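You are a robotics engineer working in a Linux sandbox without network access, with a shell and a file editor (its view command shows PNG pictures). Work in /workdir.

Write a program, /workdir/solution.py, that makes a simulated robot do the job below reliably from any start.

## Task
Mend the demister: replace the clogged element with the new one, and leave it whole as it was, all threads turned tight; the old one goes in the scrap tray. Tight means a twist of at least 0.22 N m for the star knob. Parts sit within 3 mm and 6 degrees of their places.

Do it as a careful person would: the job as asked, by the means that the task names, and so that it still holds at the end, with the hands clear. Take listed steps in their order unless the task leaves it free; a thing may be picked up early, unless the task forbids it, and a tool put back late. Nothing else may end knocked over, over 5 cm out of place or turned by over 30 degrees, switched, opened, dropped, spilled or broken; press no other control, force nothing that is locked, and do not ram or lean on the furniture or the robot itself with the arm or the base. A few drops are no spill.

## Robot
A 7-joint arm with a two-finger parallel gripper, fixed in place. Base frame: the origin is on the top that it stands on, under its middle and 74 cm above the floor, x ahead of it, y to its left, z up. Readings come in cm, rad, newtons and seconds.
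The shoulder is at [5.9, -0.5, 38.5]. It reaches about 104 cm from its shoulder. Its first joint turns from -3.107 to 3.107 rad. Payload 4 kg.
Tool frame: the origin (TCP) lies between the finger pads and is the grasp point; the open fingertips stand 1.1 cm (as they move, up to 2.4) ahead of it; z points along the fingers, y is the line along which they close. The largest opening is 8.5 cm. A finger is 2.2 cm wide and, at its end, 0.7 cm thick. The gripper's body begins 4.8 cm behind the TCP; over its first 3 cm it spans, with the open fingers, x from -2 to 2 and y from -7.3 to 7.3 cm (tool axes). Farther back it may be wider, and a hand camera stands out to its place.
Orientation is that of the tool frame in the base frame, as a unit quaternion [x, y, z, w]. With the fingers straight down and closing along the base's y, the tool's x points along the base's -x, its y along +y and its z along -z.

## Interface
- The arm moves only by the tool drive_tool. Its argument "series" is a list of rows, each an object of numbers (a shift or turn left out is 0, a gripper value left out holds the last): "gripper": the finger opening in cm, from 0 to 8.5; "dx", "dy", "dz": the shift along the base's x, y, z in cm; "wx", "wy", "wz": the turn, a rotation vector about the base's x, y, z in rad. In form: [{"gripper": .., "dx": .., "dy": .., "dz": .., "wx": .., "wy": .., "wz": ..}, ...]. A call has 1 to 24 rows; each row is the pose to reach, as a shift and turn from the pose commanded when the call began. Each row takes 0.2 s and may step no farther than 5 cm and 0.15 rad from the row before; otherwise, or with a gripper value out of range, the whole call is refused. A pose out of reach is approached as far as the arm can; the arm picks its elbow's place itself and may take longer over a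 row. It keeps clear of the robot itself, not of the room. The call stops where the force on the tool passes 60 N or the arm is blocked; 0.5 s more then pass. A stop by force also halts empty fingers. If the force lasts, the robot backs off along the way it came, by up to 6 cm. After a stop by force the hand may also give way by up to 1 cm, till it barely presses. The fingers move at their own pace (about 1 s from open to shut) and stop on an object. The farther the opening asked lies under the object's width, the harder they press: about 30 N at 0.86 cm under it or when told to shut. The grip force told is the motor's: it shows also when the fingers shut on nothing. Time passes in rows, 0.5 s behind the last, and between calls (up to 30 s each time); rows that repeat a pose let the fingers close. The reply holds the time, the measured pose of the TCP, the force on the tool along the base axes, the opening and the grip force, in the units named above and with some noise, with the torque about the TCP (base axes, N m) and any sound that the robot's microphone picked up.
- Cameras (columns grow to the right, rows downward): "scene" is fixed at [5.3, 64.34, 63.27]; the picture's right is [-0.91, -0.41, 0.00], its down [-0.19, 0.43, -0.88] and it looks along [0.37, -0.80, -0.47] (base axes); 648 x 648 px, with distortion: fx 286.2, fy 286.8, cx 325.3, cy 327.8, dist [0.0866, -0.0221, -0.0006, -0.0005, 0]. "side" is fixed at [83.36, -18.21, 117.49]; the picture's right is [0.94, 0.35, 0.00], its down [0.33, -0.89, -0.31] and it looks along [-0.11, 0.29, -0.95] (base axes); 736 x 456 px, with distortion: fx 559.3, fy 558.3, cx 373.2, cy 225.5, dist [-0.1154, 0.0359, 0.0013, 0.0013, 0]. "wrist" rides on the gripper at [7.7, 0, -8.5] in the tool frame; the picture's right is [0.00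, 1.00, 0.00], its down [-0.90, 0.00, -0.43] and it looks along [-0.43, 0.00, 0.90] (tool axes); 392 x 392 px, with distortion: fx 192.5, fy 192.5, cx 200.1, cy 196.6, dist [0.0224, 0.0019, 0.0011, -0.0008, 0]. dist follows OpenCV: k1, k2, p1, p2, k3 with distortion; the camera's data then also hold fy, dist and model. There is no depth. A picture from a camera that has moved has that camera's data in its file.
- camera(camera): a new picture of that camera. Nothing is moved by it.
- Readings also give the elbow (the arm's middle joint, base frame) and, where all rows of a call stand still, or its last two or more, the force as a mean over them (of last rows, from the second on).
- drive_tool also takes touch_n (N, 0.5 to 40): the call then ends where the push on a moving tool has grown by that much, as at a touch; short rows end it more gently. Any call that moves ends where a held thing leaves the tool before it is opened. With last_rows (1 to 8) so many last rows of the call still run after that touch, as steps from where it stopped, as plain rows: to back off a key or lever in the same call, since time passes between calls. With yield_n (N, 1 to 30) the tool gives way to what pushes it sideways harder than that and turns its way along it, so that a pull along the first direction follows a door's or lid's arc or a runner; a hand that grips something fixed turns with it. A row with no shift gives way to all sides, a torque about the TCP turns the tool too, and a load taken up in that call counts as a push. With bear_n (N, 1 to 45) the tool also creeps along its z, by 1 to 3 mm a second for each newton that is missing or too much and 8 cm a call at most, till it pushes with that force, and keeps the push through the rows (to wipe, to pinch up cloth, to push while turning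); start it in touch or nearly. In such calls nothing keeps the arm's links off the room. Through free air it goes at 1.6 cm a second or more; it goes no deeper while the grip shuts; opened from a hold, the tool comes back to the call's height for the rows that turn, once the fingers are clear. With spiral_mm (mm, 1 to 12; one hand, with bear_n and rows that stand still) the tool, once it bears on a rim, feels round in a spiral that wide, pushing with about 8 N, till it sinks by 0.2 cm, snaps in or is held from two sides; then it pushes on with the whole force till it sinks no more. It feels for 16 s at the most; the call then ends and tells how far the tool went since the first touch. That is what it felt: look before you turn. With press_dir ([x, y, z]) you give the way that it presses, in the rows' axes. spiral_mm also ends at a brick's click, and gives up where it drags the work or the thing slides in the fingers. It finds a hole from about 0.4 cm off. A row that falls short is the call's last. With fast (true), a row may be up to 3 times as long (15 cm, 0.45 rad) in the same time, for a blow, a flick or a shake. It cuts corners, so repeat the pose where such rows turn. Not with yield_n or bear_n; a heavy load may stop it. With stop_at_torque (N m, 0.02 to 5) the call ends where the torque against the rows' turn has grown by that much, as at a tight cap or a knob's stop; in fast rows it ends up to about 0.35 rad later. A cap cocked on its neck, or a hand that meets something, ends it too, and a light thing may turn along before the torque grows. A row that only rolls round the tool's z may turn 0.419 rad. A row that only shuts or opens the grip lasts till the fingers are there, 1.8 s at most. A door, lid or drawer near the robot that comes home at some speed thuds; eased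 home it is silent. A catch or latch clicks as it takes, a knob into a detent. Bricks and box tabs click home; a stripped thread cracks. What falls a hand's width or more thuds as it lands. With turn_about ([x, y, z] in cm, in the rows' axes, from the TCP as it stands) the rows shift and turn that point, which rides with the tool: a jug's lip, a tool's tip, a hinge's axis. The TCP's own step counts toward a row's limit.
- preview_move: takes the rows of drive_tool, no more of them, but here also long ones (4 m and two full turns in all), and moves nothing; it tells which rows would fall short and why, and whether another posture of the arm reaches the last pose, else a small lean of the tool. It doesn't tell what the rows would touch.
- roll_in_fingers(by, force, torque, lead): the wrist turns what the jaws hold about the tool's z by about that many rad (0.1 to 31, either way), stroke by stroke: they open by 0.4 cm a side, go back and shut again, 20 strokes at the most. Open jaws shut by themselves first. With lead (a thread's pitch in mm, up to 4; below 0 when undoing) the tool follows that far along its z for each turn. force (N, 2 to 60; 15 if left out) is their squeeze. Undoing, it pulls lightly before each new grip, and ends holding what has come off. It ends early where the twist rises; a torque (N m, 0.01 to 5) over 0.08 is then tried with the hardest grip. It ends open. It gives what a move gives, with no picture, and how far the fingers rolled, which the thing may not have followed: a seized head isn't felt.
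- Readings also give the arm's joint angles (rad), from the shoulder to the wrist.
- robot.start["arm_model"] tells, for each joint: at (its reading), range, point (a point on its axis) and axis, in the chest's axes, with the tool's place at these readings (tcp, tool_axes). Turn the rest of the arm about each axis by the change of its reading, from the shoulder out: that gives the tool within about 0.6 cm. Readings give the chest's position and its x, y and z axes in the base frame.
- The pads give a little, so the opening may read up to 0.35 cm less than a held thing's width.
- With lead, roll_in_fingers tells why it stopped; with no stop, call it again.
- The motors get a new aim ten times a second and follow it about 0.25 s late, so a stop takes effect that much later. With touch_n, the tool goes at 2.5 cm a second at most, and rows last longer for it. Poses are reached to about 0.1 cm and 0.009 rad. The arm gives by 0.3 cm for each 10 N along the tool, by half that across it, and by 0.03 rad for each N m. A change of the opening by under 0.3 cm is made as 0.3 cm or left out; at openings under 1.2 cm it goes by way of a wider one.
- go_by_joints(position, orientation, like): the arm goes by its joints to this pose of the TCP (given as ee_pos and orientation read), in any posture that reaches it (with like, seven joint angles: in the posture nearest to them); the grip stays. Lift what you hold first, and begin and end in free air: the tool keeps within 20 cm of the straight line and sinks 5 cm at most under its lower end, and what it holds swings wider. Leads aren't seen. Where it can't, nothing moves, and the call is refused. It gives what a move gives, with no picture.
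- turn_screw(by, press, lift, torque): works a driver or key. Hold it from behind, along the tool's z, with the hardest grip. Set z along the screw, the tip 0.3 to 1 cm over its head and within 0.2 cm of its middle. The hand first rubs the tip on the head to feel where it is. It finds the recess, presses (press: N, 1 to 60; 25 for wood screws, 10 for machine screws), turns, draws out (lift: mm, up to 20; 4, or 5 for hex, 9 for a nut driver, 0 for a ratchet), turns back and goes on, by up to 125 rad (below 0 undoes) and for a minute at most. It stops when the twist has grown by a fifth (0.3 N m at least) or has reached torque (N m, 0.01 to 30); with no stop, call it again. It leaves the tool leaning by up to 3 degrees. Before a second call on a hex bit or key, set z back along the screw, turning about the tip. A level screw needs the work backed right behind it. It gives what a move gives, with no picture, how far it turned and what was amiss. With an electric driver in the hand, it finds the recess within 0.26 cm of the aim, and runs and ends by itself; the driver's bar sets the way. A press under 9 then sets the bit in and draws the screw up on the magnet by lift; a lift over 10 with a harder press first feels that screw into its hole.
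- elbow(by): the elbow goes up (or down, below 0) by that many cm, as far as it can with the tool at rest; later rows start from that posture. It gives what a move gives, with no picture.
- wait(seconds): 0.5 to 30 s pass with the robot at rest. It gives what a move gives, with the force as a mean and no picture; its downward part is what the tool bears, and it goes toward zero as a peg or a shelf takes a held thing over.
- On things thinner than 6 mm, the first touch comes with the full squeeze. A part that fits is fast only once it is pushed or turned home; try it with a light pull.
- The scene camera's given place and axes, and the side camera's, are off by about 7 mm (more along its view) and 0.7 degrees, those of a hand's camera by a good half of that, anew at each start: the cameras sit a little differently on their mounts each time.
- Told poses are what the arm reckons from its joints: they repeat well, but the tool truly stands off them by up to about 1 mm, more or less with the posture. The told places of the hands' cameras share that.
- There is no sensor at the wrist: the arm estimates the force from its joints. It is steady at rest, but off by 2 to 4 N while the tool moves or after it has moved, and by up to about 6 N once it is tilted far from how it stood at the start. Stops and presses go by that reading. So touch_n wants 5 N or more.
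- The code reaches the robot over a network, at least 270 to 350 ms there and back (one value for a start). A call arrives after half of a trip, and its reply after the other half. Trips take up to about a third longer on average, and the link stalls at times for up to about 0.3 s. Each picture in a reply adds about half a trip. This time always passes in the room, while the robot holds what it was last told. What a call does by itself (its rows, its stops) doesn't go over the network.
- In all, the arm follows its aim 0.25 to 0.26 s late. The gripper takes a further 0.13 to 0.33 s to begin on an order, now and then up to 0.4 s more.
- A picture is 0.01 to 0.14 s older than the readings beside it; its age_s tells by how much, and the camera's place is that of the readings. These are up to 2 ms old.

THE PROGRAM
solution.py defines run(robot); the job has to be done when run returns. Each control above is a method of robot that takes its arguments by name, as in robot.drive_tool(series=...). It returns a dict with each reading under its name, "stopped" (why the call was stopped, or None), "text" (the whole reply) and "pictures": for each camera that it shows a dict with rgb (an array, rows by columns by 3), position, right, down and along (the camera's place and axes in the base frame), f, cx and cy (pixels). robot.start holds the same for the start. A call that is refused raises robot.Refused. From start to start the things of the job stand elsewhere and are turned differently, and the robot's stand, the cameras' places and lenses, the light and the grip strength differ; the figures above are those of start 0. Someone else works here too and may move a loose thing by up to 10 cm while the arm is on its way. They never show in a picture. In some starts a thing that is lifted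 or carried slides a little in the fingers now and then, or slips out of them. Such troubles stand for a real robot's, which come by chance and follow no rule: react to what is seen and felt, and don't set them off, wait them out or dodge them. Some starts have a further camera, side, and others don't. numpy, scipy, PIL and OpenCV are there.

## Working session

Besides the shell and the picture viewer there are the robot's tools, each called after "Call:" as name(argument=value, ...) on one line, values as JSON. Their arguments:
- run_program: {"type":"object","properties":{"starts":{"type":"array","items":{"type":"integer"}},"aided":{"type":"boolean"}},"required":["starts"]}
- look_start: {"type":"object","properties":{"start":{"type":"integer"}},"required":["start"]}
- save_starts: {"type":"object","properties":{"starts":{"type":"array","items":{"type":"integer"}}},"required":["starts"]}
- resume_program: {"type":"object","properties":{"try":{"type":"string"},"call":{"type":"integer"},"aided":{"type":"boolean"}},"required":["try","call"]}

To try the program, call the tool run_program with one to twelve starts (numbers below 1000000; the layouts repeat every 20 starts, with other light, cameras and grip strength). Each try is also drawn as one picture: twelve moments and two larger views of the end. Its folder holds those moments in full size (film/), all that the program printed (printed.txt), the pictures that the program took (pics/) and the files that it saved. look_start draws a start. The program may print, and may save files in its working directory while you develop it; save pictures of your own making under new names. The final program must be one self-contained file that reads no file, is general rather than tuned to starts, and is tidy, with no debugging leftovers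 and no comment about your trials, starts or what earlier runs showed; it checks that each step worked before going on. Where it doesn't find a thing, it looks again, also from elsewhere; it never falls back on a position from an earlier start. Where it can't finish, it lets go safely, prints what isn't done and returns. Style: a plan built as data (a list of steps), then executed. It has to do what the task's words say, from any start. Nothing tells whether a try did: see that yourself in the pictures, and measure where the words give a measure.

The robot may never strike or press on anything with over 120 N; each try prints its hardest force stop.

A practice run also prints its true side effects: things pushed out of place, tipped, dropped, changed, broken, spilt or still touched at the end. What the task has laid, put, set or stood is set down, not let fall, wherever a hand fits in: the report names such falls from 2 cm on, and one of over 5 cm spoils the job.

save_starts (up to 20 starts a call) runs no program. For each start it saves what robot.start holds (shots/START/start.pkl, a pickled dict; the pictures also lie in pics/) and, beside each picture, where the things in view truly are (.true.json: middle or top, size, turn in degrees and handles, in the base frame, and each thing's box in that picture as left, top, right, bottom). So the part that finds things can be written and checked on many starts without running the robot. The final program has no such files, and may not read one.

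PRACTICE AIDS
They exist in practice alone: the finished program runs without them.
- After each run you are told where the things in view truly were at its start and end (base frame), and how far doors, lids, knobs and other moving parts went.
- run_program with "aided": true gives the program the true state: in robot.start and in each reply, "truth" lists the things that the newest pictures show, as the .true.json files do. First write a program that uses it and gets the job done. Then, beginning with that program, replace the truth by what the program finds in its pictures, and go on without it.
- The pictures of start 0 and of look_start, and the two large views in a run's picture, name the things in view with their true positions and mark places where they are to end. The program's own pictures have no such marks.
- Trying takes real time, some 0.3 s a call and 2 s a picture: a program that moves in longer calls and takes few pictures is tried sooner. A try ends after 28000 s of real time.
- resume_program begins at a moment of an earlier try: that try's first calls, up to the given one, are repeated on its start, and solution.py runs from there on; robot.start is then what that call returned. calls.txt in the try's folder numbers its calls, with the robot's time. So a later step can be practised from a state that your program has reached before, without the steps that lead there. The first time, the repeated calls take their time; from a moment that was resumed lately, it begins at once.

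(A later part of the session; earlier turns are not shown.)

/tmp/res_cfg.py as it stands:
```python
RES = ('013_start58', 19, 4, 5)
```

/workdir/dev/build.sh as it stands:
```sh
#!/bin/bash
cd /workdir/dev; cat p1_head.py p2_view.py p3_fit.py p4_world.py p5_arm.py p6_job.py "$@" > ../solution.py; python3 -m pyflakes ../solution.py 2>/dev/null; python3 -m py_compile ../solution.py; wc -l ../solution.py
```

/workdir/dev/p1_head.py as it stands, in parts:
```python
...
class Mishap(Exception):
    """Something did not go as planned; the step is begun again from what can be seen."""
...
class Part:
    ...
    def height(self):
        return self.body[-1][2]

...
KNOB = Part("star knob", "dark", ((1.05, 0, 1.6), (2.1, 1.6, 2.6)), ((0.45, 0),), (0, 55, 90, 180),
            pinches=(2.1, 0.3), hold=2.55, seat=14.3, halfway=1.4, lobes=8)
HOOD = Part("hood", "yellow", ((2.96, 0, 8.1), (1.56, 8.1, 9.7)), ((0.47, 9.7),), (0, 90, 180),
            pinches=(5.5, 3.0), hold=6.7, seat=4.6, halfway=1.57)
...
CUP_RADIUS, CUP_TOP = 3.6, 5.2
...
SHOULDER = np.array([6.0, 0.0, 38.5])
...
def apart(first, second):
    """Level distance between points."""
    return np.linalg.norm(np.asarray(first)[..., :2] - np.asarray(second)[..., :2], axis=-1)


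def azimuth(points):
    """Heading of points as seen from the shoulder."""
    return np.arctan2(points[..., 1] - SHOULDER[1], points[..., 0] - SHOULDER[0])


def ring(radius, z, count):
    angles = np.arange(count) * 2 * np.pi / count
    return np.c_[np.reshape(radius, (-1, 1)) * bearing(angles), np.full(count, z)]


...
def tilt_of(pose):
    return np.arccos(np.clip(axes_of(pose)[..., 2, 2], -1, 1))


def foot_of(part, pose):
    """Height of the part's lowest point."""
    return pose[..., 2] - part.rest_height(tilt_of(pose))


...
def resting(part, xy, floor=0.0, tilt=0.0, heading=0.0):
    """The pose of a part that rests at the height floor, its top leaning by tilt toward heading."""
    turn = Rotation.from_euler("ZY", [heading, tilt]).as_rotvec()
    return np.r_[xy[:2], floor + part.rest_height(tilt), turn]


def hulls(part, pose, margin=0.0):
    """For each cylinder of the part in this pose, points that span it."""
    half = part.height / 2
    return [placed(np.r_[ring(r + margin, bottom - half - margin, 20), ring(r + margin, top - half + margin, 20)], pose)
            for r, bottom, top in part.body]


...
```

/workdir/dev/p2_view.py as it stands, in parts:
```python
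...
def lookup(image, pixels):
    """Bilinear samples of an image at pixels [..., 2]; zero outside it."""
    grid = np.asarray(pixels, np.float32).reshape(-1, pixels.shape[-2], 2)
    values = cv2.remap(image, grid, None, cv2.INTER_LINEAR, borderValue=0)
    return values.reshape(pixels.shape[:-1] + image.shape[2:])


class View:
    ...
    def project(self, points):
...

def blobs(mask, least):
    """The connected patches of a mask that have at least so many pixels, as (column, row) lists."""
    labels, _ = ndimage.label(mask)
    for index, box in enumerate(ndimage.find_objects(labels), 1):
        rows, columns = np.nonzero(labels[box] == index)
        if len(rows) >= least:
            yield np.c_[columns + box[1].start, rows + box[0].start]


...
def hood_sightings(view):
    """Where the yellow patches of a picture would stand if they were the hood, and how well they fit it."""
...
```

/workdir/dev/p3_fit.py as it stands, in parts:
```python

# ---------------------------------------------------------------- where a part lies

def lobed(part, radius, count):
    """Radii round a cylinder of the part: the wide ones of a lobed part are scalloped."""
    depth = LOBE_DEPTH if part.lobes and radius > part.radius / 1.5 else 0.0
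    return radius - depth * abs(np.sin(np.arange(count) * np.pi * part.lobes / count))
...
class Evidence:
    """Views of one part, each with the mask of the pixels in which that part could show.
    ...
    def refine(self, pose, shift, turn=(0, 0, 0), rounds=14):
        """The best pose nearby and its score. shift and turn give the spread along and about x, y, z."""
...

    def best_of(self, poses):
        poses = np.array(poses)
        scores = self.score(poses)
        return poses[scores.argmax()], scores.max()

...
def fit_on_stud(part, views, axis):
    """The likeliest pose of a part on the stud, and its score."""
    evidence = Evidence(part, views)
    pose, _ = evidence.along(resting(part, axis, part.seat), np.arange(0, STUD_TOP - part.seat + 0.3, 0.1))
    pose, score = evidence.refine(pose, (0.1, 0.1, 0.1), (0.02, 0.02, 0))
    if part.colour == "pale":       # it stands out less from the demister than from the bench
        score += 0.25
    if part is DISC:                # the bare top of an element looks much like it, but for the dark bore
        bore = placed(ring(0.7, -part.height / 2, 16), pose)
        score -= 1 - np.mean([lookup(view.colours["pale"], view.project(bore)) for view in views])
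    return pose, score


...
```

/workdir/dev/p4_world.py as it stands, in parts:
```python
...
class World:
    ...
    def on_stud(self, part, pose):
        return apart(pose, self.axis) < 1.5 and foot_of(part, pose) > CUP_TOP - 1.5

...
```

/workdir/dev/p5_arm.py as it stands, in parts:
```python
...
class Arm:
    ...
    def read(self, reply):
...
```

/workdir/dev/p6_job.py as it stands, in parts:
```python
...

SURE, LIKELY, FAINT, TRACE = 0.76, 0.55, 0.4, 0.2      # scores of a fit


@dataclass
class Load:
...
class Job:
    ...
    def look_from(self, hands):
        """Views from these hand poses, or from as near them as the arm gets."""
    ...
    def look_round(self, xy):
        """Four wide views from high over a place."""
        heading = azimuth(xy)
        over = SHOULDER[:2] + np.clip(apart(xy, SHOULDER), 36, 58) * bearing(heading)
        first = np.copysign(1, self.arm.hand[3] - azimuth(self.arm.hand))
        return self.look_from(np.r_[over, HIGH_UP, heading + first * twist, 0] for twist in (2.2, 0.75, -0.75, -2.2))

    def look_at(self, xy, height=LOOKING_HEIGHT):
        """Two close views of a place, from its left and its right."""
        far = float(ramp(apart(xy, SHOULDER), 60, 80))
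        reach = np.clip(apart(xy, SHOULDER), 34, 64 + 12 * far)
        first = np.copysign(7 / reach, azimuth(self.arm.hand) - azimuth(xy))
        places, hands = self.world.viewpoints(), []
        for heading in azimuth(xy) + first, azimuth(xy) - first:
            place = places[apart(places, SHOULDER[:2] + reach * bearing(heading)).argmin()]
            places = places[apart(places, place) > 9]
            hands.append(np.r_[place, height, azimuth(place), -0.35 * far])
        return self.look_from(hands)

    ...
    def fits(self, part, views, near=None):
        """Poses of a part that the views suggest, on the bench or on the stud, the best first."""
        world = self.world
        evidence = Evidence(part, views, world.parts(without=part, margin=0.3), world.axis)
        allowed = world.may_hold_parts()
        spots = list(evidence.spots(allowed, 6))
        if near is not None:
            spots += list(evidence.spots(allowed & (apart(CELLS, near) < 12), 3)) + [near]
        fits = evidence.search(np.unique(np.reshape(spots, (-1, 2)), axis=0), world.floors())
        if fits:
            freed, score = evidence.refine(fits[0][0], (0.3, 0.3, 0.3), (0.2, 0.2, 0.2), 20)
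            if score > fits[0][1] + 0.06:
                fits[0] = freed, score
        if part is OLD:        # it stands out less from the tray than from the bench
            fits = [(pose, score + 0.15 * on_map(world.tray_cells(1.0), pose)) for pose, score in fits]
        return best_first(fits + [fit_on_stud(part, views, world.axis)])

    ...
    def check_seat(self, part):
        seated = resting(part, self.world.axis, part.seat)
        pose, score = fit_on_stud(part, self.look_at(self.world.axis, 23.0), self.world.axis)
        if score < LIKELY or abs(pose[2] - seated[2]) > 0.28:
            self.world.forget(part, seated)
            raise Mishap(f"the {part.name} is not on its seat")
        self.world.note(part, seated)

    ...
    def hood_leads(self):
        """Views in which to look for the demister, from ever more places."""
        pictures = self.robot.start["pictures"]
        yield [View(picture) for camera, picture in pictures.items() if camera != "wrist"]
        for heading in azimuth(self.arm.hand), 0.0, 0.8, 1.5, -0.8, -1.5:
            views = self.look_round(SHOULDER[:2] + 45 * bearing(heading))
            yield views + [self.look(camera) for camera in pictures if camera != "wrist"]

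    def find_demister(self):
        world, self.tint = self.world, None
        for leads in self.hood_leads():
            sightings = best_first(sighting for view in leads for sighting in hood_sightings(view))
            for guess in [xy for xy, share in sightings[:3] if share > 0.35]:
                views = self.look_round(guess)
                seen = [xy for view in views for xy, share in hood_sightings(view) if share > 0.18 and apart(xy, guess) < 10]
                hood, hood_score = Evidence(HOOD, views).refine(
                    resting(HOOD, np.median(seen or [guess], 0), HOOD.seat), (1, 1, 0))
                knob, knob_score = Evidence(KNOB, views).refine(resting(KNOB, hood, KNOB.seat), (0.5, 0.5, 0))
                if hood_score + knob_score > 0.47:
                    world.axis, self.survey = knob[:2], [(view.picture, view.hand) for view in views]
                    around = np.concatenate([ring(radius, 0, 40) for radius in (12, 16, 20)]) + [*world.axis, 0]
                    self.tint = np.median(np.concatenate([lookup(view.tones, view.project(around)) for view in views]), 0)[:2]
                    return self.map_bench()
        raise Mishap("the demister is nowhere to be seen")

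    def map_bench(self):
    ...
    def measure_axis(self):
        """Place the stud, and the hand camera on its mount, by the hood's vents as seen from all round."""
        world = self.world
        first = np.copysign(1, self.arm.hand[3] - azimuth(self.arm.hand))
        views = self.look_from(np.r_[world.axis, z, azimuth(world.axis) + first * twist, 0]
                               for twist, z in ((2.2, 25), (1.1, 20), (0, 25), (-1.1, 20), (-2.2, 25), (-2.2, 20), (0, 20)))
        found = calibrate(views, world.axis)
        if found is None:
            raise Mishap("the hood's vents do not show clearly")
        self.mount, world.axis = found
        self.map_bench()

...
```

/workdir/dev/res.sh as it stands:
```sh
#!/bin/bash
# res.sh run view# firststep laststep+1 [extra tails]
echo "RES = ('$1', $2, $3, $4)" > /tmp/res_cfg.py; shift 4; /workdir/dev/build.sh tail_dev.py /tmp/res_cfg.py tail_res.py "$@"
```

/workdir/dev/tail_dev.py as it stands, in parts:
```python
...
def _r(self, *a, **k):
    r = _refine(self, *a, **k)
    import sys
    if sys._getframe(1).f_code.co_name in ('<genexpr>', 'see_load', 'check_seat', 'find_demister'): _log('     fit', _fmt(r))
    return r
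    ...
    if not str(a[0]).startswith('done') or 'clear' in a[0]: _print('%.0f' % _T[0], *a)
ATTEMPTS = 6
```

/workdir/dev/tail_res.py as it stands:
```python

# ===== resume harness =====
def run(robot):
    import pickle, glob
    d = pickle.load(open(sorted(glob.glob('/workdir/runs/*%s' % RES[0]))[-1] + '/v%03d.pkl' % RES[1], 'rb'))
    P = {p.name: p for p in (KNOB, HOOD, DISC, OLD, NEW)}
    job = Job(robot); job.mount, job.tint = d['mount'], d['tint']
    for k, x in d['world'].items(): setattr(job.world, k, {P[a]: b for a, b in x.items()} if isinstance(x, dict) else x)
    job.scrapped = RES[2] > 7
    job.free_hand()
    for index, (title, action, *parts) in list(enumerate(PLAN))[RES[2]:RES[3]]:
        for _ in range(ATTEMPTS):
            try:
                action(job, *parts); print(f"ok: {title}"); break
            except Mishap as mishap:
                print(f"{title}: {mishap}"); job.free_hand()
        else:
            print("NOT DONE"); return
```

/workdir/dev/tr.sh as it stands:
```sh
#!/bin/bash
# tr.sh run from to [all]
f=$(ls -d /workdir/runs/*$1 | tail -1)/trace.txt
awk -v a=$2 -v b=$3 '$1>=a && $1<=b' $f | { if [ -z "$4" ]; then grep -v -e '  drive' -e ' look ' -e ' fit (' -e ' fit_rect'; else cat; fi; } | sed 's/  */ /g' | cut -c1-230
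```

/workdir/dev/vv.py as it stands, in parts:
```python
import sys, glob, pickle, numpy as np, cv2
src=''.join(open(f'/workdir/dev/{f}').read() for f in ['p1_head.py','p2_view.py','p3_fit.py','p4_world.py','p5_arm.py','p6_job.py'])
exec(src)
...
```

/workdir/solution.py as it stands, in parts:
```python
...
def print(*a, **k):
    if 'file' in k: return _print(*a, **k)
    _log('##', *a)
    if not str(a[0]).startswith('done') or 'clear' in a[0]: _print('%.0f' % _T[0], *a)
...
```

View /tmp/m.png

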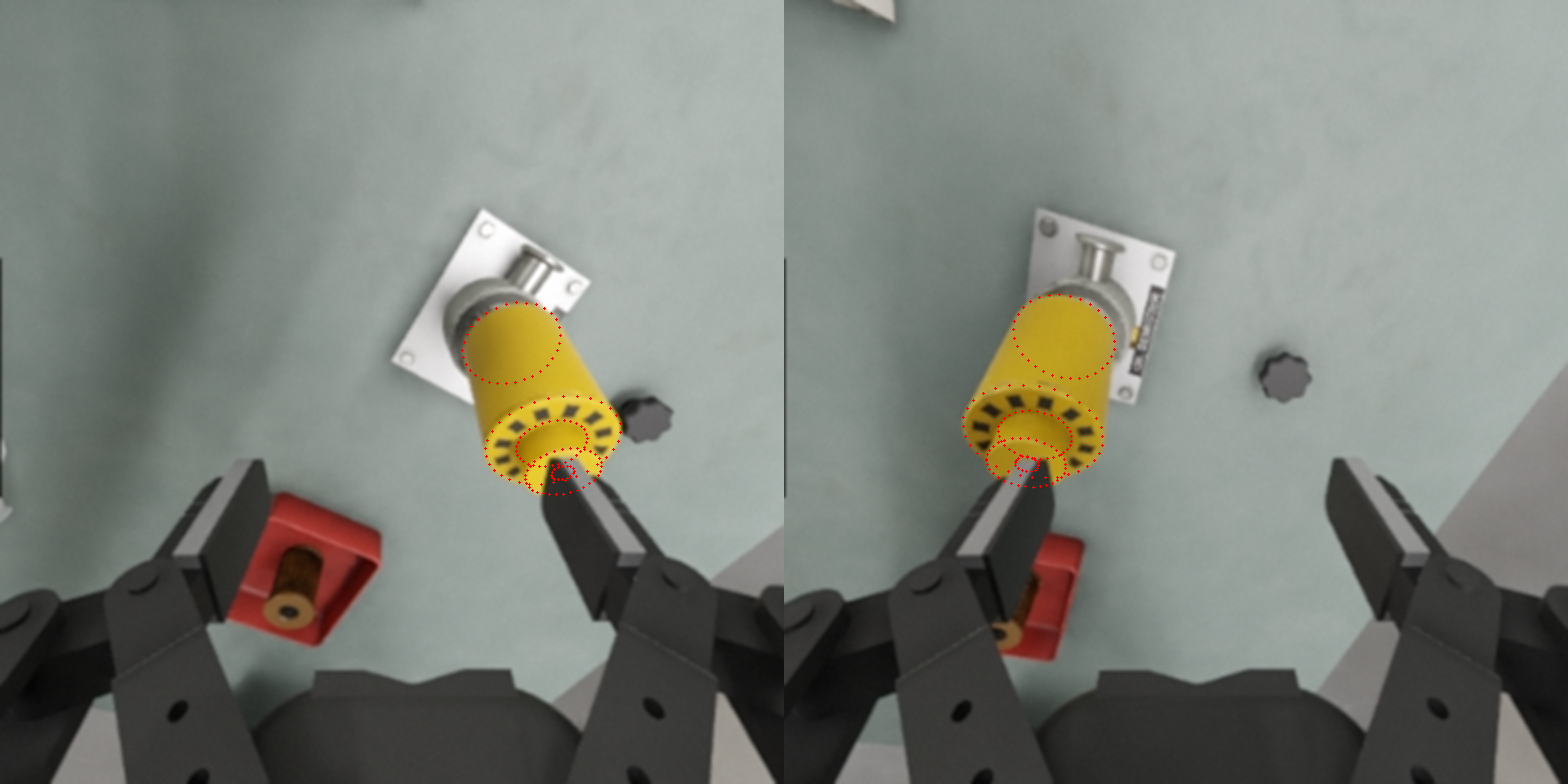

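```bash
cd /workdir/dev && export OMP_NUM_THREADS=1; mkdir -p bak2 && cp p*.py bak2/ && python3 - <<'E'
import re
def sub(f,a,b):
    s=open(f).read(); assert s.count(a)==1,(f,a,s.count(a)); open(f,'w').write(s.replace(a,b))
sub('p3_fit.py','''    def best_of(self, poses):''','''    def askew(self, fit, least):
        """A fit freed to shift and tilt every way if that makes it score over least, else the fit as it is."""
        freed = self.refine(fit[0], (0.3, 0.3, 0.3), (0.2, 0.2, 0.2), 20)
        return freed if freed[1] > least else fit

    def best_of(self, poses):''')
sub('p3_fit.py','''    pose, score = evidence.refine(pose, (0.1, 0.1, 0.1), (0.02, 0.02, 0))
    if part.colour''','''    fit = evidence.refine(pose, (0.1, 0.1, 0.1), (0.02, 0.02, 0))
    pose, score = fit if fit[1] > SURE else evidence.askew(fit, max(fit[1] + 0.15, SURE))
    if part.colour''')
sub('p3_fit.py','''# ---------------------------------------------------------------- where a part lies
''','''# ---------------------------------------------------------------- where a part lies

SURE, LIKELY, FAINT, TRACE = 0.76, 0.55, 0.4, 0.2      # scores of a fit

''')
sub('p6_job.py','''SURE, LIKELY, FAINT, TRACE = 0.76, 0.55, 0.4, 0.2      # scores of a fit


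''','')
sub('p6_job.py','''            freed, score = evidence.refine(fits[0][0], (0.3, 0.3, 0.3), (0.2, 0.2, 0.2), 20)
            if score > fits[0][1] + 0.06:
                fits[0] = freed, score
''','''            fits[0] = evidence.askew(fits[0], fits[0][1] + 0.06)
''')
sub('p4_world.py','''        return apart(pose, self.axis) < 1.5 and foot_of(part, pose) > CUP_TOP - 1.5''','''        """Whether a part in this pose sits squarely on the stud, at whatever height."""
        return apart(pose, self.axis) < 1.5 and tilt_of(pose) < 0.1 and foot_of(part, pose) > CUP_TOP - 1.5''')
sub('p6_job.py','''        if score < LIKELY or abs(pose[2] - seated[2]) > 0.28:''','''        if score < LIKELY or abs(pose[2] - seated[2]) > 0.28 or not self.world.on_stud(part, pose):''')
E
grep -n "fit_on_stud" /workdir/runs/012_*/trace.txt /workdir/runs/021_*/trace.txt | grep -o " t[0-9]* [0-9.-]*) " | awk '{sub(/\)/,"",$2); if ($2>0.55) print $1}' | sort | uniq -c
grep -n -B3 -A3 "look 46" /workdir/runs/*021_start53/trace.txt | cut -c1-200; awk '$0 ~ /(49[0-9]|50[0-9])\./' /workdir/runs/*021_start53/calls.txt | head -20
```

```text
     15 t0
     29 t1
      9 t2
      2 t3
      1 t6
286- 501.9          drive 3  [59.92 23.91 25.26  0.42  0.  ] q [ 0.45  0.79  0.07  1.17 -0.05  1.19  0.04] F [1.3, 1.6, 0.3] Tz 0.19 gap 8.0 G 0.0   
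287- 503.4          drive 1  [59.92 23.91 25.26  0.42  0.  ] q [ 0.45  0.79  0.07  1.17 -0.05  1.19  0.04] F [1.4, 1.7, 0.3] Tz 0.19 gap 8.51 G 0.1   
288- 505.1          drive 4  [56.99 30.03 21.97  0.52 -0.  ] q [ 0.55  0.83  0.04  1.21 -0.03  1.11  0.01] F [1.1, 0.7, -0.3] Tz 0.0 gap 8.51 G 0.1   
289: 505.1          look 46
290- 507.7          drive 6  [62.01 17.01 22.01  0.29 -0.  ] q [ 0.34  0.81  0.09  1.24 -0.07  1.09  0.04] F [1.0, -0.1, -0.4] Tz -0.01 gap 8.51 G 0.2   
291- 507.7          look 47
292- 507.7    fit_on_stud hood ( ) [60.04 24.01] -> ([60.04 23.97 12.71] t2 0.48) [0.2s]
134 490.6 s drive_tool
135 491.0 s camera
136 493.3 s drive_tool
137 494.4 s drive_tool
138 495.6 s elbow
139 499.4 s wait
140 500.5 s drive_tool
141 501.9 s drive_tool
142 503.4 s drive_tool
143 505.1 s drive_tool
144 505.5 s camera
145 507.7 s drive_tool
146 508.1 s camera
```

```bash
cd /workdir/dev && ./res.sh 021_start53 46 10 14; ls -d /workdir/runs/*021_start53
```

```text
1562 ../solution.py
/workdir/runs/021_start53
```

Call:
resume_program(try="021_start53", call=142, aided=true)

```text
start 53: the program ran to its end; ended at 854 s after 71 calls; force stops 0; side effects: none; picture: runs/022_start53/film.png
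truly, at the start (base frame, cm): element middle [72.7, 13.5, 3.0], turned -115.0 degrees; filter hood middle [60.0, 24.0, 9.5], turned 0.0 degrees; star knob middle [60.0, 24.0, 15.7], turned 0.0 degrees; scrap tray top [29.0, 26.0, 0.4], turned 0.0 degrees
truly, at the end (base frame, cm): element middle [60.0, 24.0, 7.6], turned -104.0 degrees; filter hood middle [60.0, 24.0, 9.5], turned 108.0 degrees; star knob middle [60.0, 24.0, 15.7], turned 113.0 degrees; clogged element middle [28.9, 26.0, 3.4], turned 25.0 degrees; scrap tray top [29.0, 26.0, 0.4], turned 0.0 degrees; scrap tray middle [29.0, 26.0, 2.0], turned 0.0 degrees; safety goggles middle [24.0, 61.0, 3.7], turned 12.0 degrees; kitchen roll middle [3.0, 61.0, 11.5], turned 0.0 degrees
596 ok: refit the hood
844 ok: screw the star knob on tight
851 ok: see that the clogged element is still in the tray
854 ok: take the hand clear
```

```bash
cd /workdir/dev && ./build.sh && awk 'length>120{print FILENAME":"FNR": "length": "$0}' p*.py; python3 -m pyflakes ../solution.py; python3 -m pycodestyle --max-line-length=120 ../solution.py 2>&1 | head; for f in p*.py; do echo $f; head -3 $f | cat -A | cut -c1-60; tail -2 $f | cat -A | cut -c1-60; done; python3 - <<'E'
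import ast,re
s=open('/workdir/solution.py').read(); t=ast.parse(s)
names=set()
for n in ast.walk(t):
    if isinstance(n,(ast.FunctionDef,ast.ClassDef)): names.add(n.name)
for n in t.body:
    if isinstance(n,ast.Assign):
        for x in ast.walk(n.targets[0]):
            if isinstance(x,ast.Name): names.add(x.id)
for n in ast.walk(t):
    if isinstance(n,ast.Attribute) and isinstance(n.ctx,ast.Store): names.add(n.attr)
print([n for n in names if len(re.findall(r'\b'+n+r'\b',s))<2])
E
```

```text
1487 ../solution.py
p3_fit.py:83: 124:     usual = (8 * part.radius + 2 * part.height) * view.focal[0] / np.maximum((poses[:, :3] - view.eye) @ view.axes[:, 2], 1)
p4_world.py:99: 125:         low += [hull for part, pose in self.poses.items() if not self.on_stud(part, pose) for hull in hulls(part, pose, 0.8)]
p4_world.py:160: 121:     ends = np.array([[apart(hand, SHOULDER), azimuth(hand), hand[3] - azimuth(hand), hand[4]] for hand in (start, goal)])
p6_job.py:362: 125:                 seen = [xy for view in views for xy, share in hood_sightings(view) if share > 0.18 and apart(xy, guess) < 10]
p6_job.py:369: 126:                     self.tint = np.median(np.concatenate([lookup(view.tones, view.project(around)) for view in views]), 0)[:2]
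p6_job.py:391: 124:                                for twist, z in ((2.2, 25), (1.1, 20), (0, 25), (-1.1, 20), (-2.2, 25), (-2.2, 20), (0, 20)))
python3.13: No module named pycodestyle
p1_head.py
"""Mend the demister: strip it, scrap the clogged element an
$
Lengths are in cm and angles in rad, in the base frame unles
        + 0.2 * twist ** 2 + 10 * np.maximum(0.35 - kink, 0)
    return np.where(possible, cost, np.inf)$
p2_view.py
# ----------------------------------------------------------
$
def ramp(value, zero, one):$
$
$
p3_fit.py
$
$
# ----------------------------------------------------------
def best_first(fits):$
    return sorted(fits, key=lambda fit: -fit[1])$
p4_world.py
$
$
# ----------------------------------------------------------
    spots = CELLS[world.tray_cells(4.0)]$
    return spots, 0.5 * apart(spots, world.tray)$
p5_arm.py
$
$
# ----------------------------------------------------------
        self.call("drive_tool", series=[{"gripper": float(ga
        self.aim = aim$
p6_job.py
$
$
# ----------------------------------------------------------
            print("NOT DONE: " + "; ".join(step[0] for step 
            return$
[]
python3.13: No module named pyflakes
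```

```bash
cd /workdir/dev && python3 - <<'E'
def sub(f,a,b):
    s=open(f).read(); assert s.count(a)==1,(f,a,s.count(a)); open(f,'w').write(s.replace(a,b))
s=open('p2_view.py').read(); open('p2_view.py','w').write('\n\n'+s.rstrip('\n')+'\n')
sub('p3_fit.py','''    usual = (8 * part.radius + 2 * part.height) * view.focal[0] / np.maximum((poses[:, :3] - view.eye) @ view.axes[:, 2], 1)
''','''    depth = np.maximum((poses[:, :3] - view.eye) @ view.axes[:, 2], 1)
    usual = (8 * part.radius + 2 * part.height) * view.focal[0] / depth
''')
sub('p4_world.py','''        low += [hull for part, pose in self.poses.items() if not self.on_stud(part, pose) for hull in hulls(part, pose, 0.8)]
''','''        for part, pose in self.poses.items():
            low += [] if self.on_stud(part, pose) else hulls(part, pose, 0.8)
''')
sub('p4_world.py','''    ends = np.array([[apart(hand, SHOULDER), azimuth(hand), hand[3] - azimuth(hand), hand[4]] for hand in (start, goal)])
''','''    ends = np.array([[apart(end, SHOULDER), azimuth(end), end[3] - azimuth(end), end[4]] for end in (start, goal)])
''')
sub('p6_job.py','''    def find_demister(self):
        world, self.tint = self.world, None
        for leads in self.hood_leads():
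            sightings = best_first(sighting for view in leads for sighting in hood_sightings(view))
            for guess in [xy for xy, share in sightings[:3] if share > 0.35]:
                views = self.look_round(guess)
                seen = [xy for view in views for xy, share in hood_sightings(view) if share > 0.18 and apart(xy, guess) < 10]
                hood, hood_score = Evidence(HOOD, views).refine(
                    resting(HOOD, np.median(seen or [guess], 0), HOOD.seat), (1, 1, 0))
                knob, knob_score = Evidence(KNOB, views).refine(resting(KNOB, hood, KNOB.seat), (0.5, 0.5, 0))
                if hood_score + knob_score > 0.47:
                    world.axis, self.survey = knob[:2], [(view.picture, view.hand) for view in views]
                    around = np.concatenate([ring(radius, 0, 40) for radius in (12, 16, 20)]) + [*world.axis, 0]
                    self.tint = np.median(np.concatenate([lookup(view.tones, view.project(around)) for view in views]), 0)[:2]
                    return self.map_bench()
        raise Mishap("the demister is nowhere to be seen")
''','''    def find_demister(self):
        self.tint = None
        for leads in self.hood_leads():
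            sightings = best_first(sighting for view in leads for sighting in hood_sightings(view))
            for guess in [xy for xy, share in sightings[:3] if share > 0.35]:
                views = self.look_round(guess)
                axis = fit_demister(views, guess)
                if axis is not None:
                    self.world.axis, self.tint = axis, bench_tint(views, axis)
                    self.survey = [(view.picture, view.hand) for view in views]
                    self.map_bench()
                    return
        raise Mishap("the demister is nowhere to be seen")
''')
sub('p3_fit.py','''def best_first(fits):''','''def fit_demister(views, guess):
    """The rough axis of the closed demister, by its hood and knob; None unless they show near guess."""
    seen = [xy for view in views for xy, share in hood_sightings(view) if share > 0.18 and apart(xy, guess) < 10]
    hood, hood_score = Evidence(HOOD, views).refine(resting(HOOD, np.median(seen or [guess], 0), HOOD.seat), (1, 1, 0))
    knob, knob_score = Evidence(KNOB, views).refine(resting(KNOB, hood, KNOB.seat), (0.5, 0.5, 0))
    return knob[:2] if hood_score + knob_score > 0.47 else None


def best_first(fits):''')
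sub('p2_view.py','''def blobs(mask, least):''','''def bench_tint(views, xy):
    """The first two tones of the bench round a place."""
    around = np.concatenate([ring(radius, 0, 40) for radius in (12, 16, 20)]) + [*xy, 0]
    return np.median(np.concatenate([lookup(view.tones, view.project(around)) for view in views]), 0)[:2]


def blobs(mask, least):''')
sub('p6_job.py','''        views = self.look_from(np.r_[world.axis, z, azimuth(world.axis) + first * twist, 0]
                               for twist, z in ((2.2, 25), (1.1, 20), (0, 25), (-1.1, 20), (-2.2, 25), (-2.2, 20), (0, 20)))
''','''        stations = (2.2, 25), (1.1, 20), (0, 25), (-1.1, 20), (-2.2, 25), (-2.2, 20), (0, 20)
        views = self.look_from(np.r_[world.axis, z, azimuth(world.axis) + first * twist, 0] for twist, z in stations)
''')
sub('p6_job.py','''        for heading in azimuth(xy) + first, azimuth(xy) - first:
''','''        for heading in azimuth(xy) + first, azimuth(xy) - first:
            if not len(places):
                raise Mishap("there is no safe place to look from")
''')
E
sed -i "s/'check_seat', 'find_demister'/'check_seat', 'fit_demister'/; s/^ATTEMPTS = 6$//" tail_dev.py
./build.sh && awk 'length>120{print FILENAME":"FNR": "length": "$0}' p*.py; ./build.sh tail_dev.py
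```

```text
1502 ../solution.py
1558 ../solution.py
```

Call:
run_program(starts=[100,101,102,103,104,105,106,107,108,109,110,111])

```text
start 100: the program ran to its end; ended at 867 s after 225 calls; force stops 0; side effects: none; picture: runs/023_start100/film.png
truly, at the start (base frame, cm): element middle [85.9, 12.0, 3.0], turned 29.0 degrees; filter hood middle [60.0, 19.0, 9.5], turned 0.0 degrees; star knob middle [60.0, 19.0, 15.7], turned 0.0 degrees; scrap tray top [29.0, 21.0, 0.4], turned 0.0 degrees; scrap tray middle [29.0, 21.0, 2.0], turned 0.0 degrees
truly, at the end (base frame, cm): element middle [60.0, 19.0, 7.6], turned 4.0 degrees; filter hood middle [59.9, 19.0, 9.5], turned -61.0 degrees; star knob middle [60.0, 19.0, 15.7], turned -164.0 degrees; clogged element middle [29.0, 21.0, 3.4], turned 24.0 degrees; scrap tray top [29.0, 21.0, 0.4], turned 0.0 degrees; scrap tray middle [29.0, 21.0, 2.0], turned 0.0 degrees; safety goggles middle [24.0, 56.0, 3.7], turned 12.0 degrees; kitchen roll middle [3.0, 56.0, 11.5], turned 0.0 degrees
311 lift off the hood: it slipped out of the fingers
343 lift off the hood: it slipped out of the fingers
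866 done: take the hand clear

start 101: the program ran to its end; ended at 768 s after 180 calls; force stops 0; side effects: none; picture: runs/023_start101/film.png
truly, at the start (base frame, cm): element middle [17.1, 42.4, 3.0], turned 43.0 degrees; filter hood middle [34.6, 29.0, 9.5], turned -135.0 degrees; star knob middle [34.6, 29.0, 15.7], turned -135.0 degrees; scrap tray top [58.0, 49.5, 0.4], turned -135.0 degrees
truly, at the end (base frame, cm): element middle [34.6, 29.0, 7.6], turned 14.0 degrees; filter hood middle [34.7, 29.0, 9.5], turned -140.0 degrees; star knob middle [34.6, 29.0, 15.7], turned 52.0 degrees; clogged element middle [57.1, 48.1, 3.4], turned -137.0 degrees; scrap tray top [58.0, 49.5, 0.4], turned -135.0 degrees; scrap tray middle [58.0, 49.5, 2.0], turned -135.0 degrees; safety goggles middle [86.3, 28.3, 3.7], turned -123.0 degrees; kitchen roll middle [101.1, 43.1, 11.5], turned -135.0 degrees
312 lift off the hood: it slipped out of the fingers
767 done: take the hand clear

start 102: the program ran to its end; ended at 821 s after 192 calls; force stops 0; side effects: none; picture: runs/023_start102/film.png
truly, at the start (base frame, cm): element middle [77.4, 10.0, 3.0], turned 1.0 degrees; filter hood middle [60.0, 24.0, 9.5], turned 0.0 degrees; star knob middle [60.0, 24.0, 15.7], turned 0.0 degrees; scrap tray top [29.0, 26.0, 0.4], turned 0.0 degrees; scrap tray middle [29.0, 26.0, 2.0], turned 0.0 degrees
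truly, at the end (base frame, cm): element middle [60.0, 24.0, 7.6], turned 33.0 degrees; filter hood middle [59.9, 24.0, 9.5], turned 0.0 degrees; star knob middle [60.0, 24.0, 15.7], turned -10.0 degrees; clogged element middle [29.0, 26.1, 3.4], turned 23.0 degrees; scrap tray top [29.0, 26.0, 0.4], turned 0.0 degrees; scrap tray middle [29.0, 26.0, 2.0], turned 0.0 degrees; safety goggles middle [24.0, 61.0, 3.7], turned 12.0 degrees; kitchen roll middle [3.0, 61.0, 11.5], turned 0.0 degrees
821 done: take the hand clear

start 103: the program ran to its end; ended at 764 s after 177 calls; force stops 0; side effects: none; picture: runs/023_start103/film.png
truly, at the start (base frame, cm): element middle [57.4, 7.8, 3.0], turned -117.0 degrees; filter hood middle [55.0, 29.0, 9.5], turned 0.0 degrees; star knob middle [55.0, 29.0, 15.7], turned 0.0 degrees; scrap tray top [24.0, 31.0, 0.4], turned 0.0 degrees; scrap tray middle [24.0, 31.0, 2.0], turned 0.0 degrees
truly, at the end (base frame, cm): element middle [55.0, 29.0, 7.6], turned -95.0 degrees; filter hood middle [55.0, 29.0, 9.5], turned 0.0 degrees; star knob middle [55.0, 29.0, 15.7], turned -163.0 degrees; clogged element middle [24.0, 31.0, 3.4], turned 29.0 degrees; scrap tray top [24.0, 31.0, 0.4], turned 0.0 degrees; scrap tray middle [24.0, 31.0, 2.0], turned 0.0 degrees; safety goggles middle [19.0, 66.0, 3.7], turned 12.0 degrees; kitchen roll middle [-2.0, 66.0, 11.5], turned 0.0 degrees
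763 done: take the hand clear

start 104: the program ran to its end; ended at 832 s after 197 calls; force stops 0; side effects: none; picture: runs/023_start104/film.png
truly, at the start (base frame, cm): element middle [65.2, 34.5, 3.0], turned 176.0 degrees; filter hood middle [60.0, 24.0, 9.5], turned 0.0 degrees; star knob middle [60.0, 24.0, 15.7], turned 0.0 degrees; scrap tray top [29.0, 26.0, 0.4], turned 0.0 degrees; scrap tray middle [29.0, 26.0, 2.0], turned 0.0 degrees; safety goggles middle [24.0, 61.0, 3.7], turned 12.0 degrees; kitchen roll middle [3.0, 61.0, 11.5], turned 0.0 degrees
truly, at the end (base frame, cm): element middle [60.0, 24.0, 7.6], turned -70.0 degrees; filter hood middle [59.9, 24.0, 9.5], turned -1.0 degrees; star knob middle [60.0, 24.0, 15.7], turned -13.0 degrees; clogged element middle [29.0, 26.0, 3.4], turned 24.0 degrees; scrap tray top [29.0, 26.0, 0.4], turned 0.0 degrees; scrap tray middle [29.0, 26.0, 2.0], turned 0.0 degrees; safety goggles middle [24.0, 61.0, 3.7], turned 12.0 degrees; kitchen roll middle [3.0, 61.0, 11.5], turned 0.0 degrees
832 done: take the hand clear

start 105: the program ran to its end; ended at 834 s after 195 calls; force stops 0; side effects: none; picture: runs/023_start105/film.png
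truly, at the start (base frame, cm): element middle [77.7, 25.6, 3.0], turned -81.0 degrees; filter hood middle [55.0, 24.0, 9.5], turned 0.0 degrees; star knob middle [55.0, 24.0, 15.7], turned 0.0 degrees; scrap tray top [24.0, 26.0, 0.4], turned 0.0 degrees
truly, at the end (base frame, cm): element middle [54.9, 24.0, 7.6], turned -160.0 degrees; filter hood middle [55.1, 24.0, 9.5], turned -1.0 degrees; star knob middle [55.0, 24.0, 15.7], turned 180.0 degrees; clogged element middle [24.0, 25.9, 3.4], turned 29.0 degrees; scrap tray top [24.0, 26.0, 0.4], turned 0.0 degrees; scrap tray middle [24.0, 26.0, 2.0], turned 0.0 degrees; safety goggles middle [19.0, 61.0, 3.7], turned 12.0 degrees; kitchen roll middle [-2.0, 61.0, 11.5], turned 0.0 degrees
834 done: take the hand clear

start 106: the program ran to its end; ended at 892 s after 209 calls; force stops 0; side effects: none; picture: runs/023_start106/film.png
truly, at the start (base frame, cm): element middle [75.8, 17.7, 3.0], turned 112.0 degrees; filter hood middle [60.0, 29.0, 9.5], turned 0.0 degrees; star knob middle [60.0, 29.0, 15.7], turned 0.0 degrees; scrap tray top [29.0, 31.0, 0.4], turned 0.0 degrees; scrap tray middle [29.0, 31.0, 2.0], turned 0.0 degrees
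truly, at the end (base frame, cm): element middle [60.1, 29.0, 7.6], turned 92.0 degrees; filter hood middle [60.0, 29.1, 9.5], turned -19.0 degrees; star knob middle [60.0, 29.0, 15.7], turned -169.0 degrees; clogged element middle [29.4, 31.1, 3.4], turned 25.0 degrees; scrap tray top [29.0, 31.0, 0.4], turned 0.0 degrees; scrap tray middle [29.0, 31.0, 2.0], turned 0.0 degrees; safety goggles middle [24.0, 66.0, 3.7], turned 12.0 degrees; kitchen roll middle [3.0, 66.0, 11.5], turned 0.0 degrees
892 done: take the hand clear

start 107: the program ran to its end; ended at 757 s after 175 calls; force stops 0; side effects: none; picture: runs/023_start107/film.png
truly, at the start (base frame, cm): element middle [49.9, 13.7, 3.0], turned -13.0 degrees; filter hood middle [50.0, 29.0, 9.5], turned 0.0 degrees; star knob middle [50.0, 29.0, 15.7], turned 0.0 degrees; scrap tray top [19.0, 31.0, 0.4], turned 0.0 degrees; scrap tray middle [19.0, 31.0, 2.0], turned 0.0 degrees
truly, at the end (base frame, cm): element middle [50.0, 29.0, 7.6], turned 3.0 degrees; filter hood middle [50.1, 29.0, 9.5], turned 0.0 degrees; star knob middle [50.0, 29.0, 15.7], turned -165.0 degrees; clogged element middle [19.0, 30.9, 3.4], turned 34.0 degrees; scrap tray top [19.0, 31.0, 0.4], turned 0.0 degrees; scrap tray middle [19.0, 31.0, 2.0], turned 0.0 degrees; safety goggles middle [14.0, 66.0, 3.7], turned 12.0 degrees; kitchen roll middle [-7.0, 66.0, 11.5], turned 0.0 degrees
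756 done: take the hand clear

start 108: the program ran to its end; ended at 798 s after 188 calls; force stops 0; side effects: none; picture: runs/023_start108/film.png
truly, at the start (base frame, cm): element middle [62.0, 33.6, 3.0], turned 114.0 degrees; filter hood middle [50.0, 29.0, 9.5], turned 0.0 degrees; star knob middle [50.0, 29.0, 15.7], turned 0.0 degrees; scrap tray top [19.0, 31.0, 0.4], turned 0.0 degrees; kitchen roll middle [-7.0, 66.0, 11.5], turned 0.0 degrees; safety goggles middle [14.0, 66.0, 3.7], turned 12.0 degrees; scrap tray middle [19.0, 31.0, 2.0], turned 0.0 degrees
truly, at the end (base frame, cm): element middle [50.0, 29.0, 7.6], turned 118.0 degrees; filter hood middle [50.1, 29.0, 9.5], turned -1.0 degrees; star knob middle [50.0, 29.0, 15.7], turned -145.0 degrees; clogged element middle [19.0, 30.9, 3.4], turned 35.0 degrees; scrap tray top [19.0, 31.0, 0.4], turned 0.0 degrees; scrap tray middle [19.0, 31.0, 2.0], turned 0.0 degrees; safety goggles middle [14.0, 66.0, 3.7], turned 12.0 degrees; kitchen roll middle [-7.0, 66.0, 11.5], turned 0.0 degrees
453 refit the baffle disc: the baffle disc is not where it was
798 done: take the hand clear

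start 109: the program ran to its end; ended at 804 s after 179 calls; force stops 0; side effects: none; picture: runs/023_start109/film.png
truly, at the start (base frame, cm): element middle [64.6, 29.7, 3.0], turned 144.0 degrees; filter hood middle [40.0, 29.0, 9.5], turned 0.0 degrees; star knob middle [40.0, 29.0, 15.7], turned 0.0 degrees; scrap tray top [9.0, 31.0, 0.4], turned 0.0 degrees; leaflet middle [53.1, 48.2, 13.3], turned -2.0 degrees; scrap tray middle [9.0, 31.0, 2.0], turned 0.0 degrees
truly, at the end (base frame, cm): element middle [40.0, 29.1, 7.6], turned 177.0 degrees; filter hood middle [40.0, 29.0, 9.5], turned -17.0 degrees; star knob middle [40.0, 29.0, 15.7], turned -163.0 degrees; clogged element middle [9.1, 31.2, 3.4], turned 44.0 degrees; scrap tray top [9.0, 31.0, 0.4], turned 0.0 degrees; scrap tray middle [9.0, 31.0, 2.0], turned 0.0 degrees; safety goggles middle [4.0, 66.0, 3.7], turned 12.0 degrees; kitchen roll middle [-17.0, 66.0, 11.5], turned 0.0 degrees
804 done: take the hand clear

start 110: the program ran to its end; ended at 755 s after 175 calls; force stops 0; side effects: none; picture: runs/023_start110/film.png
truly, at the start (base frame, cm): element middle [65.5, 3.5, 3.0], turned 176.0 degrees; filter hood middle [60.0, 24.0, 9.5], turned 0.0 degrees; star knob middle [60.0, 24.0, 15.7], turned 0.0 degrees; scrap tray top [29.0, 26.0, 0.4], turned 0.0 degrees; scrap tray middle [29.0, 26.0, 2.0], turned 0.0 degrees
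truly, at the end (base frame, cm): element middle [59.9, 24.0, 7.6], turned -169.0 degrees; filter hood middle [60.1, 24.0, 9.5], turned 0.0 degrees; star knob middle [60.0, 24.0, 15.7], turned -168.0 degrees; clogged element middle [29.0, 26.0, 3.4], turned 25.0 degrees; scrap tray top [29.0, 26.0, 0.4], turned 0.0 degrees; scrap tray middle [29.0, 26.0, 2.0], turned 0.0 degrees; safety goggles middle [24.0, 61.0, 3.7], turned 12.0 degrees; kitchen roll middle [3.0, 61.0, 11.5], turned 0.0 degrees
754 done: take the hand clear

start 111: the program ran to its end; ended at 792 s after 191 calls; force stops 0; side effects: none; picture: runs/023_start111/film.png
truly, at the start (base frame, cm): element middle [-1.0, -77.3, 3.0], turned 59.0 degrees; filter hood middle [19.0, -60.0, 9.5], turned -90.0 degrees; star knob middle [19.0, -60.0, 15.7], turned -90.0 degrees; scrap tray top [21.0, -29.0, 0.4], turned -90.0 degrees; scrap tray middle [21.0, -29.0, 2.0], turned -90.0 degrees
truly, at the end (base frame, cm): element middle [19.0, -60.0, 7.6], turned 25.0 degrees; filter hood middle [19.0, -60.1, 9.5], turned -90.0 degrees; star knob middle [19.0, -60.0, 15.7], turned 127.0 degrees; clogged element middle [21.0, -29.1, 3.4], turned -76.0 degrees; scrap tray top [21.0, -29.0, 0.4], turned -90.0 degrees; scrap tray middle [21.0, -29.0, 2.0], turned -90.0 degrees; safety goggles middle [56.0, -24.0, 3.7], turned -78.0 degrees; kitchen roll middle [56.0, -3.0, 11.5], turned -90.0 degrees
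792 done: take the hand clear
```

```bash
cd /workdir/runs; for d in 023_start1*; do echo $d $(grep " roll_" $d/trace.txt | grep "'by': 31" | tail -2 | sed 's/.*Tz/Tz/' | cut -c1-75 | tr -s ' '); done; cd ../dev; ./tr.sh 023_start100 290 460 | grep -v "fit_on_stud" | cut -c1-200
```

```text
023_start100 Tz 0.08 gap 6.12 G 0.0 8.744 the twist at the wrist rose to the torque aske Tz -0.09 gap 6.08 G 0.1 0.0 the twist at the wrist rose to the torque asked
023_start101 Tz 0.01 gap 6.01 G 0.1 8.849 the twist at the wrist rose to the torque aske Tz -0.02 gap 6.07 G 0.1 0.017 the twist at the wrist rose to the torque ask
023_start102 Tz -0.18 gap 6.09 G 0.1 8.762 the twist at the wrist rose to the torque ask Tz -0.11 gap 6.09 G 0.1 0.017 the twist at the wrist rose to the torque ask
023_start103 Tz -0.09 gap 6.08 G 0.1 8.744 the twist at the wrist rose to the torque ask Tz -0.01 gap 6.08 G 0.0 0.017 the twist at the wrist rose to the torque ask
023_start104 Tz -0.17 gap 6.08 G 0.0 8.762 the twist at the wrist rose to the torque ask Tz -0.16 gap 6.08 G 0.1 0.017 the twist at the wrist rose to the torque ask
023_start105 Tz 0.05 gap 6.05 G 0.1 9.634 the twist at the wrist rose to the torque aske Tz 0.23 gap 6.05 G 0.1 0.017 the twist at the wrist rose to the torque aske
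023_start106 Tz -0.02 gap 6.08 G 0.1 9.634 the twist at the wrist rose to the torque ask Tz -0.06 gap 6.08 G 0.0 0.175 the twist at the wrist rose to the torque ask
023_start107 Tz 0.12 gap 6.12 G 0.0 8.308 the twist at the wrist rose to the torque aske Tz -0.16 gap 6.09 G 0.1 0.0 the twist at the wrist rose to the torque asked
023_start108 Tz 0.0 gap 6.12 G 0.1 8.744 the twist at the wrist rose to the torque asked Tz 0.14 gap 6.08 G 0.2 0.0 the twist at the wrist rose to the torque asked
023_start109 Tz 0.19 gap 6.08 G 0.0 9.547 the twist at the wrist rose to the torque aske Tz 0.16 gap 6.08 G 0.0 0.017 the twist at the wrist rose to the torque aske
023_start110 Tz 0.05 gap 6.11 G 0.1 8.744 the twist at the wrist rose to the torque aske Tz 0.15 gap 6.09 G 0.1 0.017 the twist at the wrist rose to the torque aske
023_start111 Tz -0.04 gap 6.12 G 0.1 8.762 the twist at the wrist rose to the torque ask Tz -0.13 gap 6.12 G 0.0 0.017 the twist at the wrist rose to the torque ask
 292.8 confirm star knob -> [59.98 3.05 1.3 ] t0 [0.1s]
 292.8 set_down [59.97 2.97 2.49 0.66 0. ] -> None [0.2s]
 292.8 locate star knob -> [59.98 3.05 1.3 ] t0 [0.0s]
 292.8 plan_grip star knob [59.98 3.05 1.3 ] t0 -> Grip([59.98 3.05 2.55 0.06 0. ] tw0.00 w4.2 fl0.00 True) [0.5s]
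 292.8 ## done: unscrew the star knob and set it aside
 292.8 locate hood -> [59.94 19.03 9.45] t0 [0.0s]
 292.8 plan_grip hood [59.94 19.03 9.45] t0 -> Grip([59.94 19.03 11.3 0.34 0. ] tw0.00 w5.9 fl0.00 True) [0.0s]
 298.4 confirm hood -> [59.98 19.04 9.45] t0 [0.2s]
 305.1 confirm hood -> [59.84 18.99 9.45] t0 [0.2s]
 309.5 take hood Grip([59.94 19.03 11.3 0.34 0. ] tw0.00 w5.9 fl0.00 True) -> None [0.3s]
 309.5 best_hand [..] [3.37 3.88 4.33 5.7 5.87 6.2 9.5 9.52] 0.00 -> [58. 35.03 6.71 1.49 0. ] [0.0s]
 311.4 ## lift off the hood: it slipped out of the fingers
 312.5 elbow 0 {'by': 30} [59.82 19. 19.33 0.34 0. ] q [ 0.29 0.82 -0.09 1.32 0.07 1. -0.04] F [-1.2, 1.4, -0.6] Tz 0.04 gap 0.0 G 26.0 ['out of reach, approached as far as the arm can: row 1']
 316.4 wait 0 {'seconds': 3} [59.82 19. 19.34 0.34 0. ] q [ 0.29 0.82 -0.09 1.32 0.07 1. -0.04] F [-1.1, 1.5, -0.5] Tz 0.05 gap 0.0 G 25.8 
 326.1 fits hood ( ) [59.82 19. ] -> (([59.96 18.99 9.57] t1 0.91) ([51.77 21.6 2.92] t90 0.13) ([52.01 21.46 3.04] t90 0.12)) [1.6s]
 326.1 locate hood -> [59.96 18.99 9.57] t1 [1.7s]
 326.1 plan_grip hood [59.96 18.99 9.57] t1 -> Grip([59.94 19.01 11.42 0.34 0. ] tw0.00 w5.9 fl0.00 True) [0.0s]
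 330.1 confirm hood -> [60.08 18.96 9.57] t1 [0.2s]
 337.7 confirm hood -> [59.98 18.97 9.57] t1 [0.2s]
 340.8 take hood Grip([59.94 19.01 11.42 0.34 0. ] tw0.00 w5.9 fl0.00 True) -> None [0.3s]
 340.8 best_hand [..] [3.37 3.89 4.35 5.69 5.85 6.2 9.51 9.51] 0.00 -> [46.08 6.01 6.71 0.15 0. ] [0.0s]
 342.7 ## lift off the hood: it slipped out of the fingers
 343.9 elbow 0 {'by': 30} [60.09 19.03 22.33 0.34 -0.01] q [ 0.29 0.78 -0.08 1.29 0.07 1.06 -0.04] F [1.6, 1.6, -0.2] Tz 0.06 gap 0.0 G 20.4 ['out of reach, approached as far as the arm can: row 1']
 347.8 wait 0 {'seconds': 3} [60.09 19.02 22.33 0.34 -0.01] q [ 0.29 0.78 -0.08 1.29 0.07 1.06 -0.04] F [1.7, 1.7, -0.2] Tz 0.06 gap 0.0 G 20.8 
 357.2 fits hood ( ) [60.09 19.03] -> (([59.91 18.96 9.95] t2 0.91) ([51.77 21.54 3.02] t90 0.13) ([57.53 12.94 2.89] t90 0.12)) [1.7s]
 357.2 locate hood -> [59.91 18.96 9.95] t2 [1.7s]
 357.2 plan_grip hood [59.91 18.96 9.95] t2 -> Grip([59.95 19.01 11.8 0.34 0. ] tw0.00 w5.9 fl0.00 True) [0.0s]
 361.1 confirm hood -> [59.94 18.97 9.95] t2 [0.2s]
 368.5 confirm hood -> [59.82 18.91 9.95] t2 [0.1s]
 373.0 take hood Grip([59.95 19.01 11.8 0.34 0. ] tw0.00 w5.9 fl0.00 True) -> None [0.3s]
 373.0 best_hand [..] [3.37 3.88 4.33 5.69 5.87 6.2 9.5 9.51] 0.00 -> [58.04 34.95 6.86 -0.91 0. ] [0.0s]
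 387.0 confirm hood -> [58.07 35.02 4.85] t0 [0.2s]
 387.0 set_down [58.04 34.95 6.86 -0.91 0. ] -> None [0.2s]
 387.0 locate hood -> [58.07 35.02 4.85] t0 [0.0s]
 387.0 plan_grip hood [58.07 35.02 4.85] t0 -> Grip([58.07 35.02 6.7 -0.91 0. ] tw-1.50 w5.9 fl0.00 True) [0.6s]
 387.0 ## done: lift off the hood
 387.0 locate baffle disc -> [59.94 19.03 11.4 ] t0 [0.0s]
 387.0 plan_grip baffle disc [59.94 19.03 11.4 ] t0 -> Grip([59.94 19.03 13.45 0.34 0. ] tw0.00 w2.1 fl0.00 True) [0.0s]
 393.7 confirm baffle disc -> [59.94 18.99 11.4 ] t0 [0.2s]
 400.7 confirm baffle disc -> [59.94 19. 11.4 ] t0 [0.2s]
 403.1 take baffle disc Grip([59.94 19.03 13.45 0.34 0. ] tw0.00 w2.1 fl0.00 True) -> None [0.3s]
 403.1 best_hand [..] [..] 0.00 -> [45.94 29.95 2.83 0.64 0. ] [0.1s]
 415.7 confirm baffle disc -> [45.85 29.93 0.8 ] t0 [0.2s]
 415.7 set_down [45.94 29.95 2.83 0.64 0. ] -> None [0.2s]
 415.7 locate baffle disc -> [45.85 29.93 0.8 ] t0 [0.0s]
 415.7 plan_grip baffle disc [45.85 29.93 0.8 ] t0 -> Grip([45.85 29.93 2.85 0.64 0. ] tw0.00 w2.1 fl0.00 True) [0.3s]
 415.7 ## done: lift off the baffle disc
 415.7 locate clogged element -> [59.94 19.03 7.6 ] t0 [0.0s]
 421.9 locate_tray -> None [0.2s]
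 421.9 plan_grip clogged element [59.94 19.03 7.6 ] t0 -> Grip([59.94 19.03 11.05 0.34 0. ] tw0.00 w4.6 fl0.00 True) [0.0s]
 427.6 confirm clogged element -> [59.92 19.02 7.6 ] t0 [0.2s]
 436.5 confirm clogged element -> [59.97 19.01 7.6 ] t0 [0.2s]
 439.5 take clogged element Grip([59.94 19.03 11.05 0.34 0. ] tw0.00 w4.6 fl0.00 True) -> None [0.3s]
 439.5 best_hand [..] [..] 0.40 -> [28.96 20.96 6.87 0.74 0. ] [0.1s]
 457.3 confirm clogged element -> [28.98 20.9 3.4 ] t0 [0.2s]
 457.3 set_down [28.96 20.96 6.87 0.74 0. ] -> None [0.2s]
```

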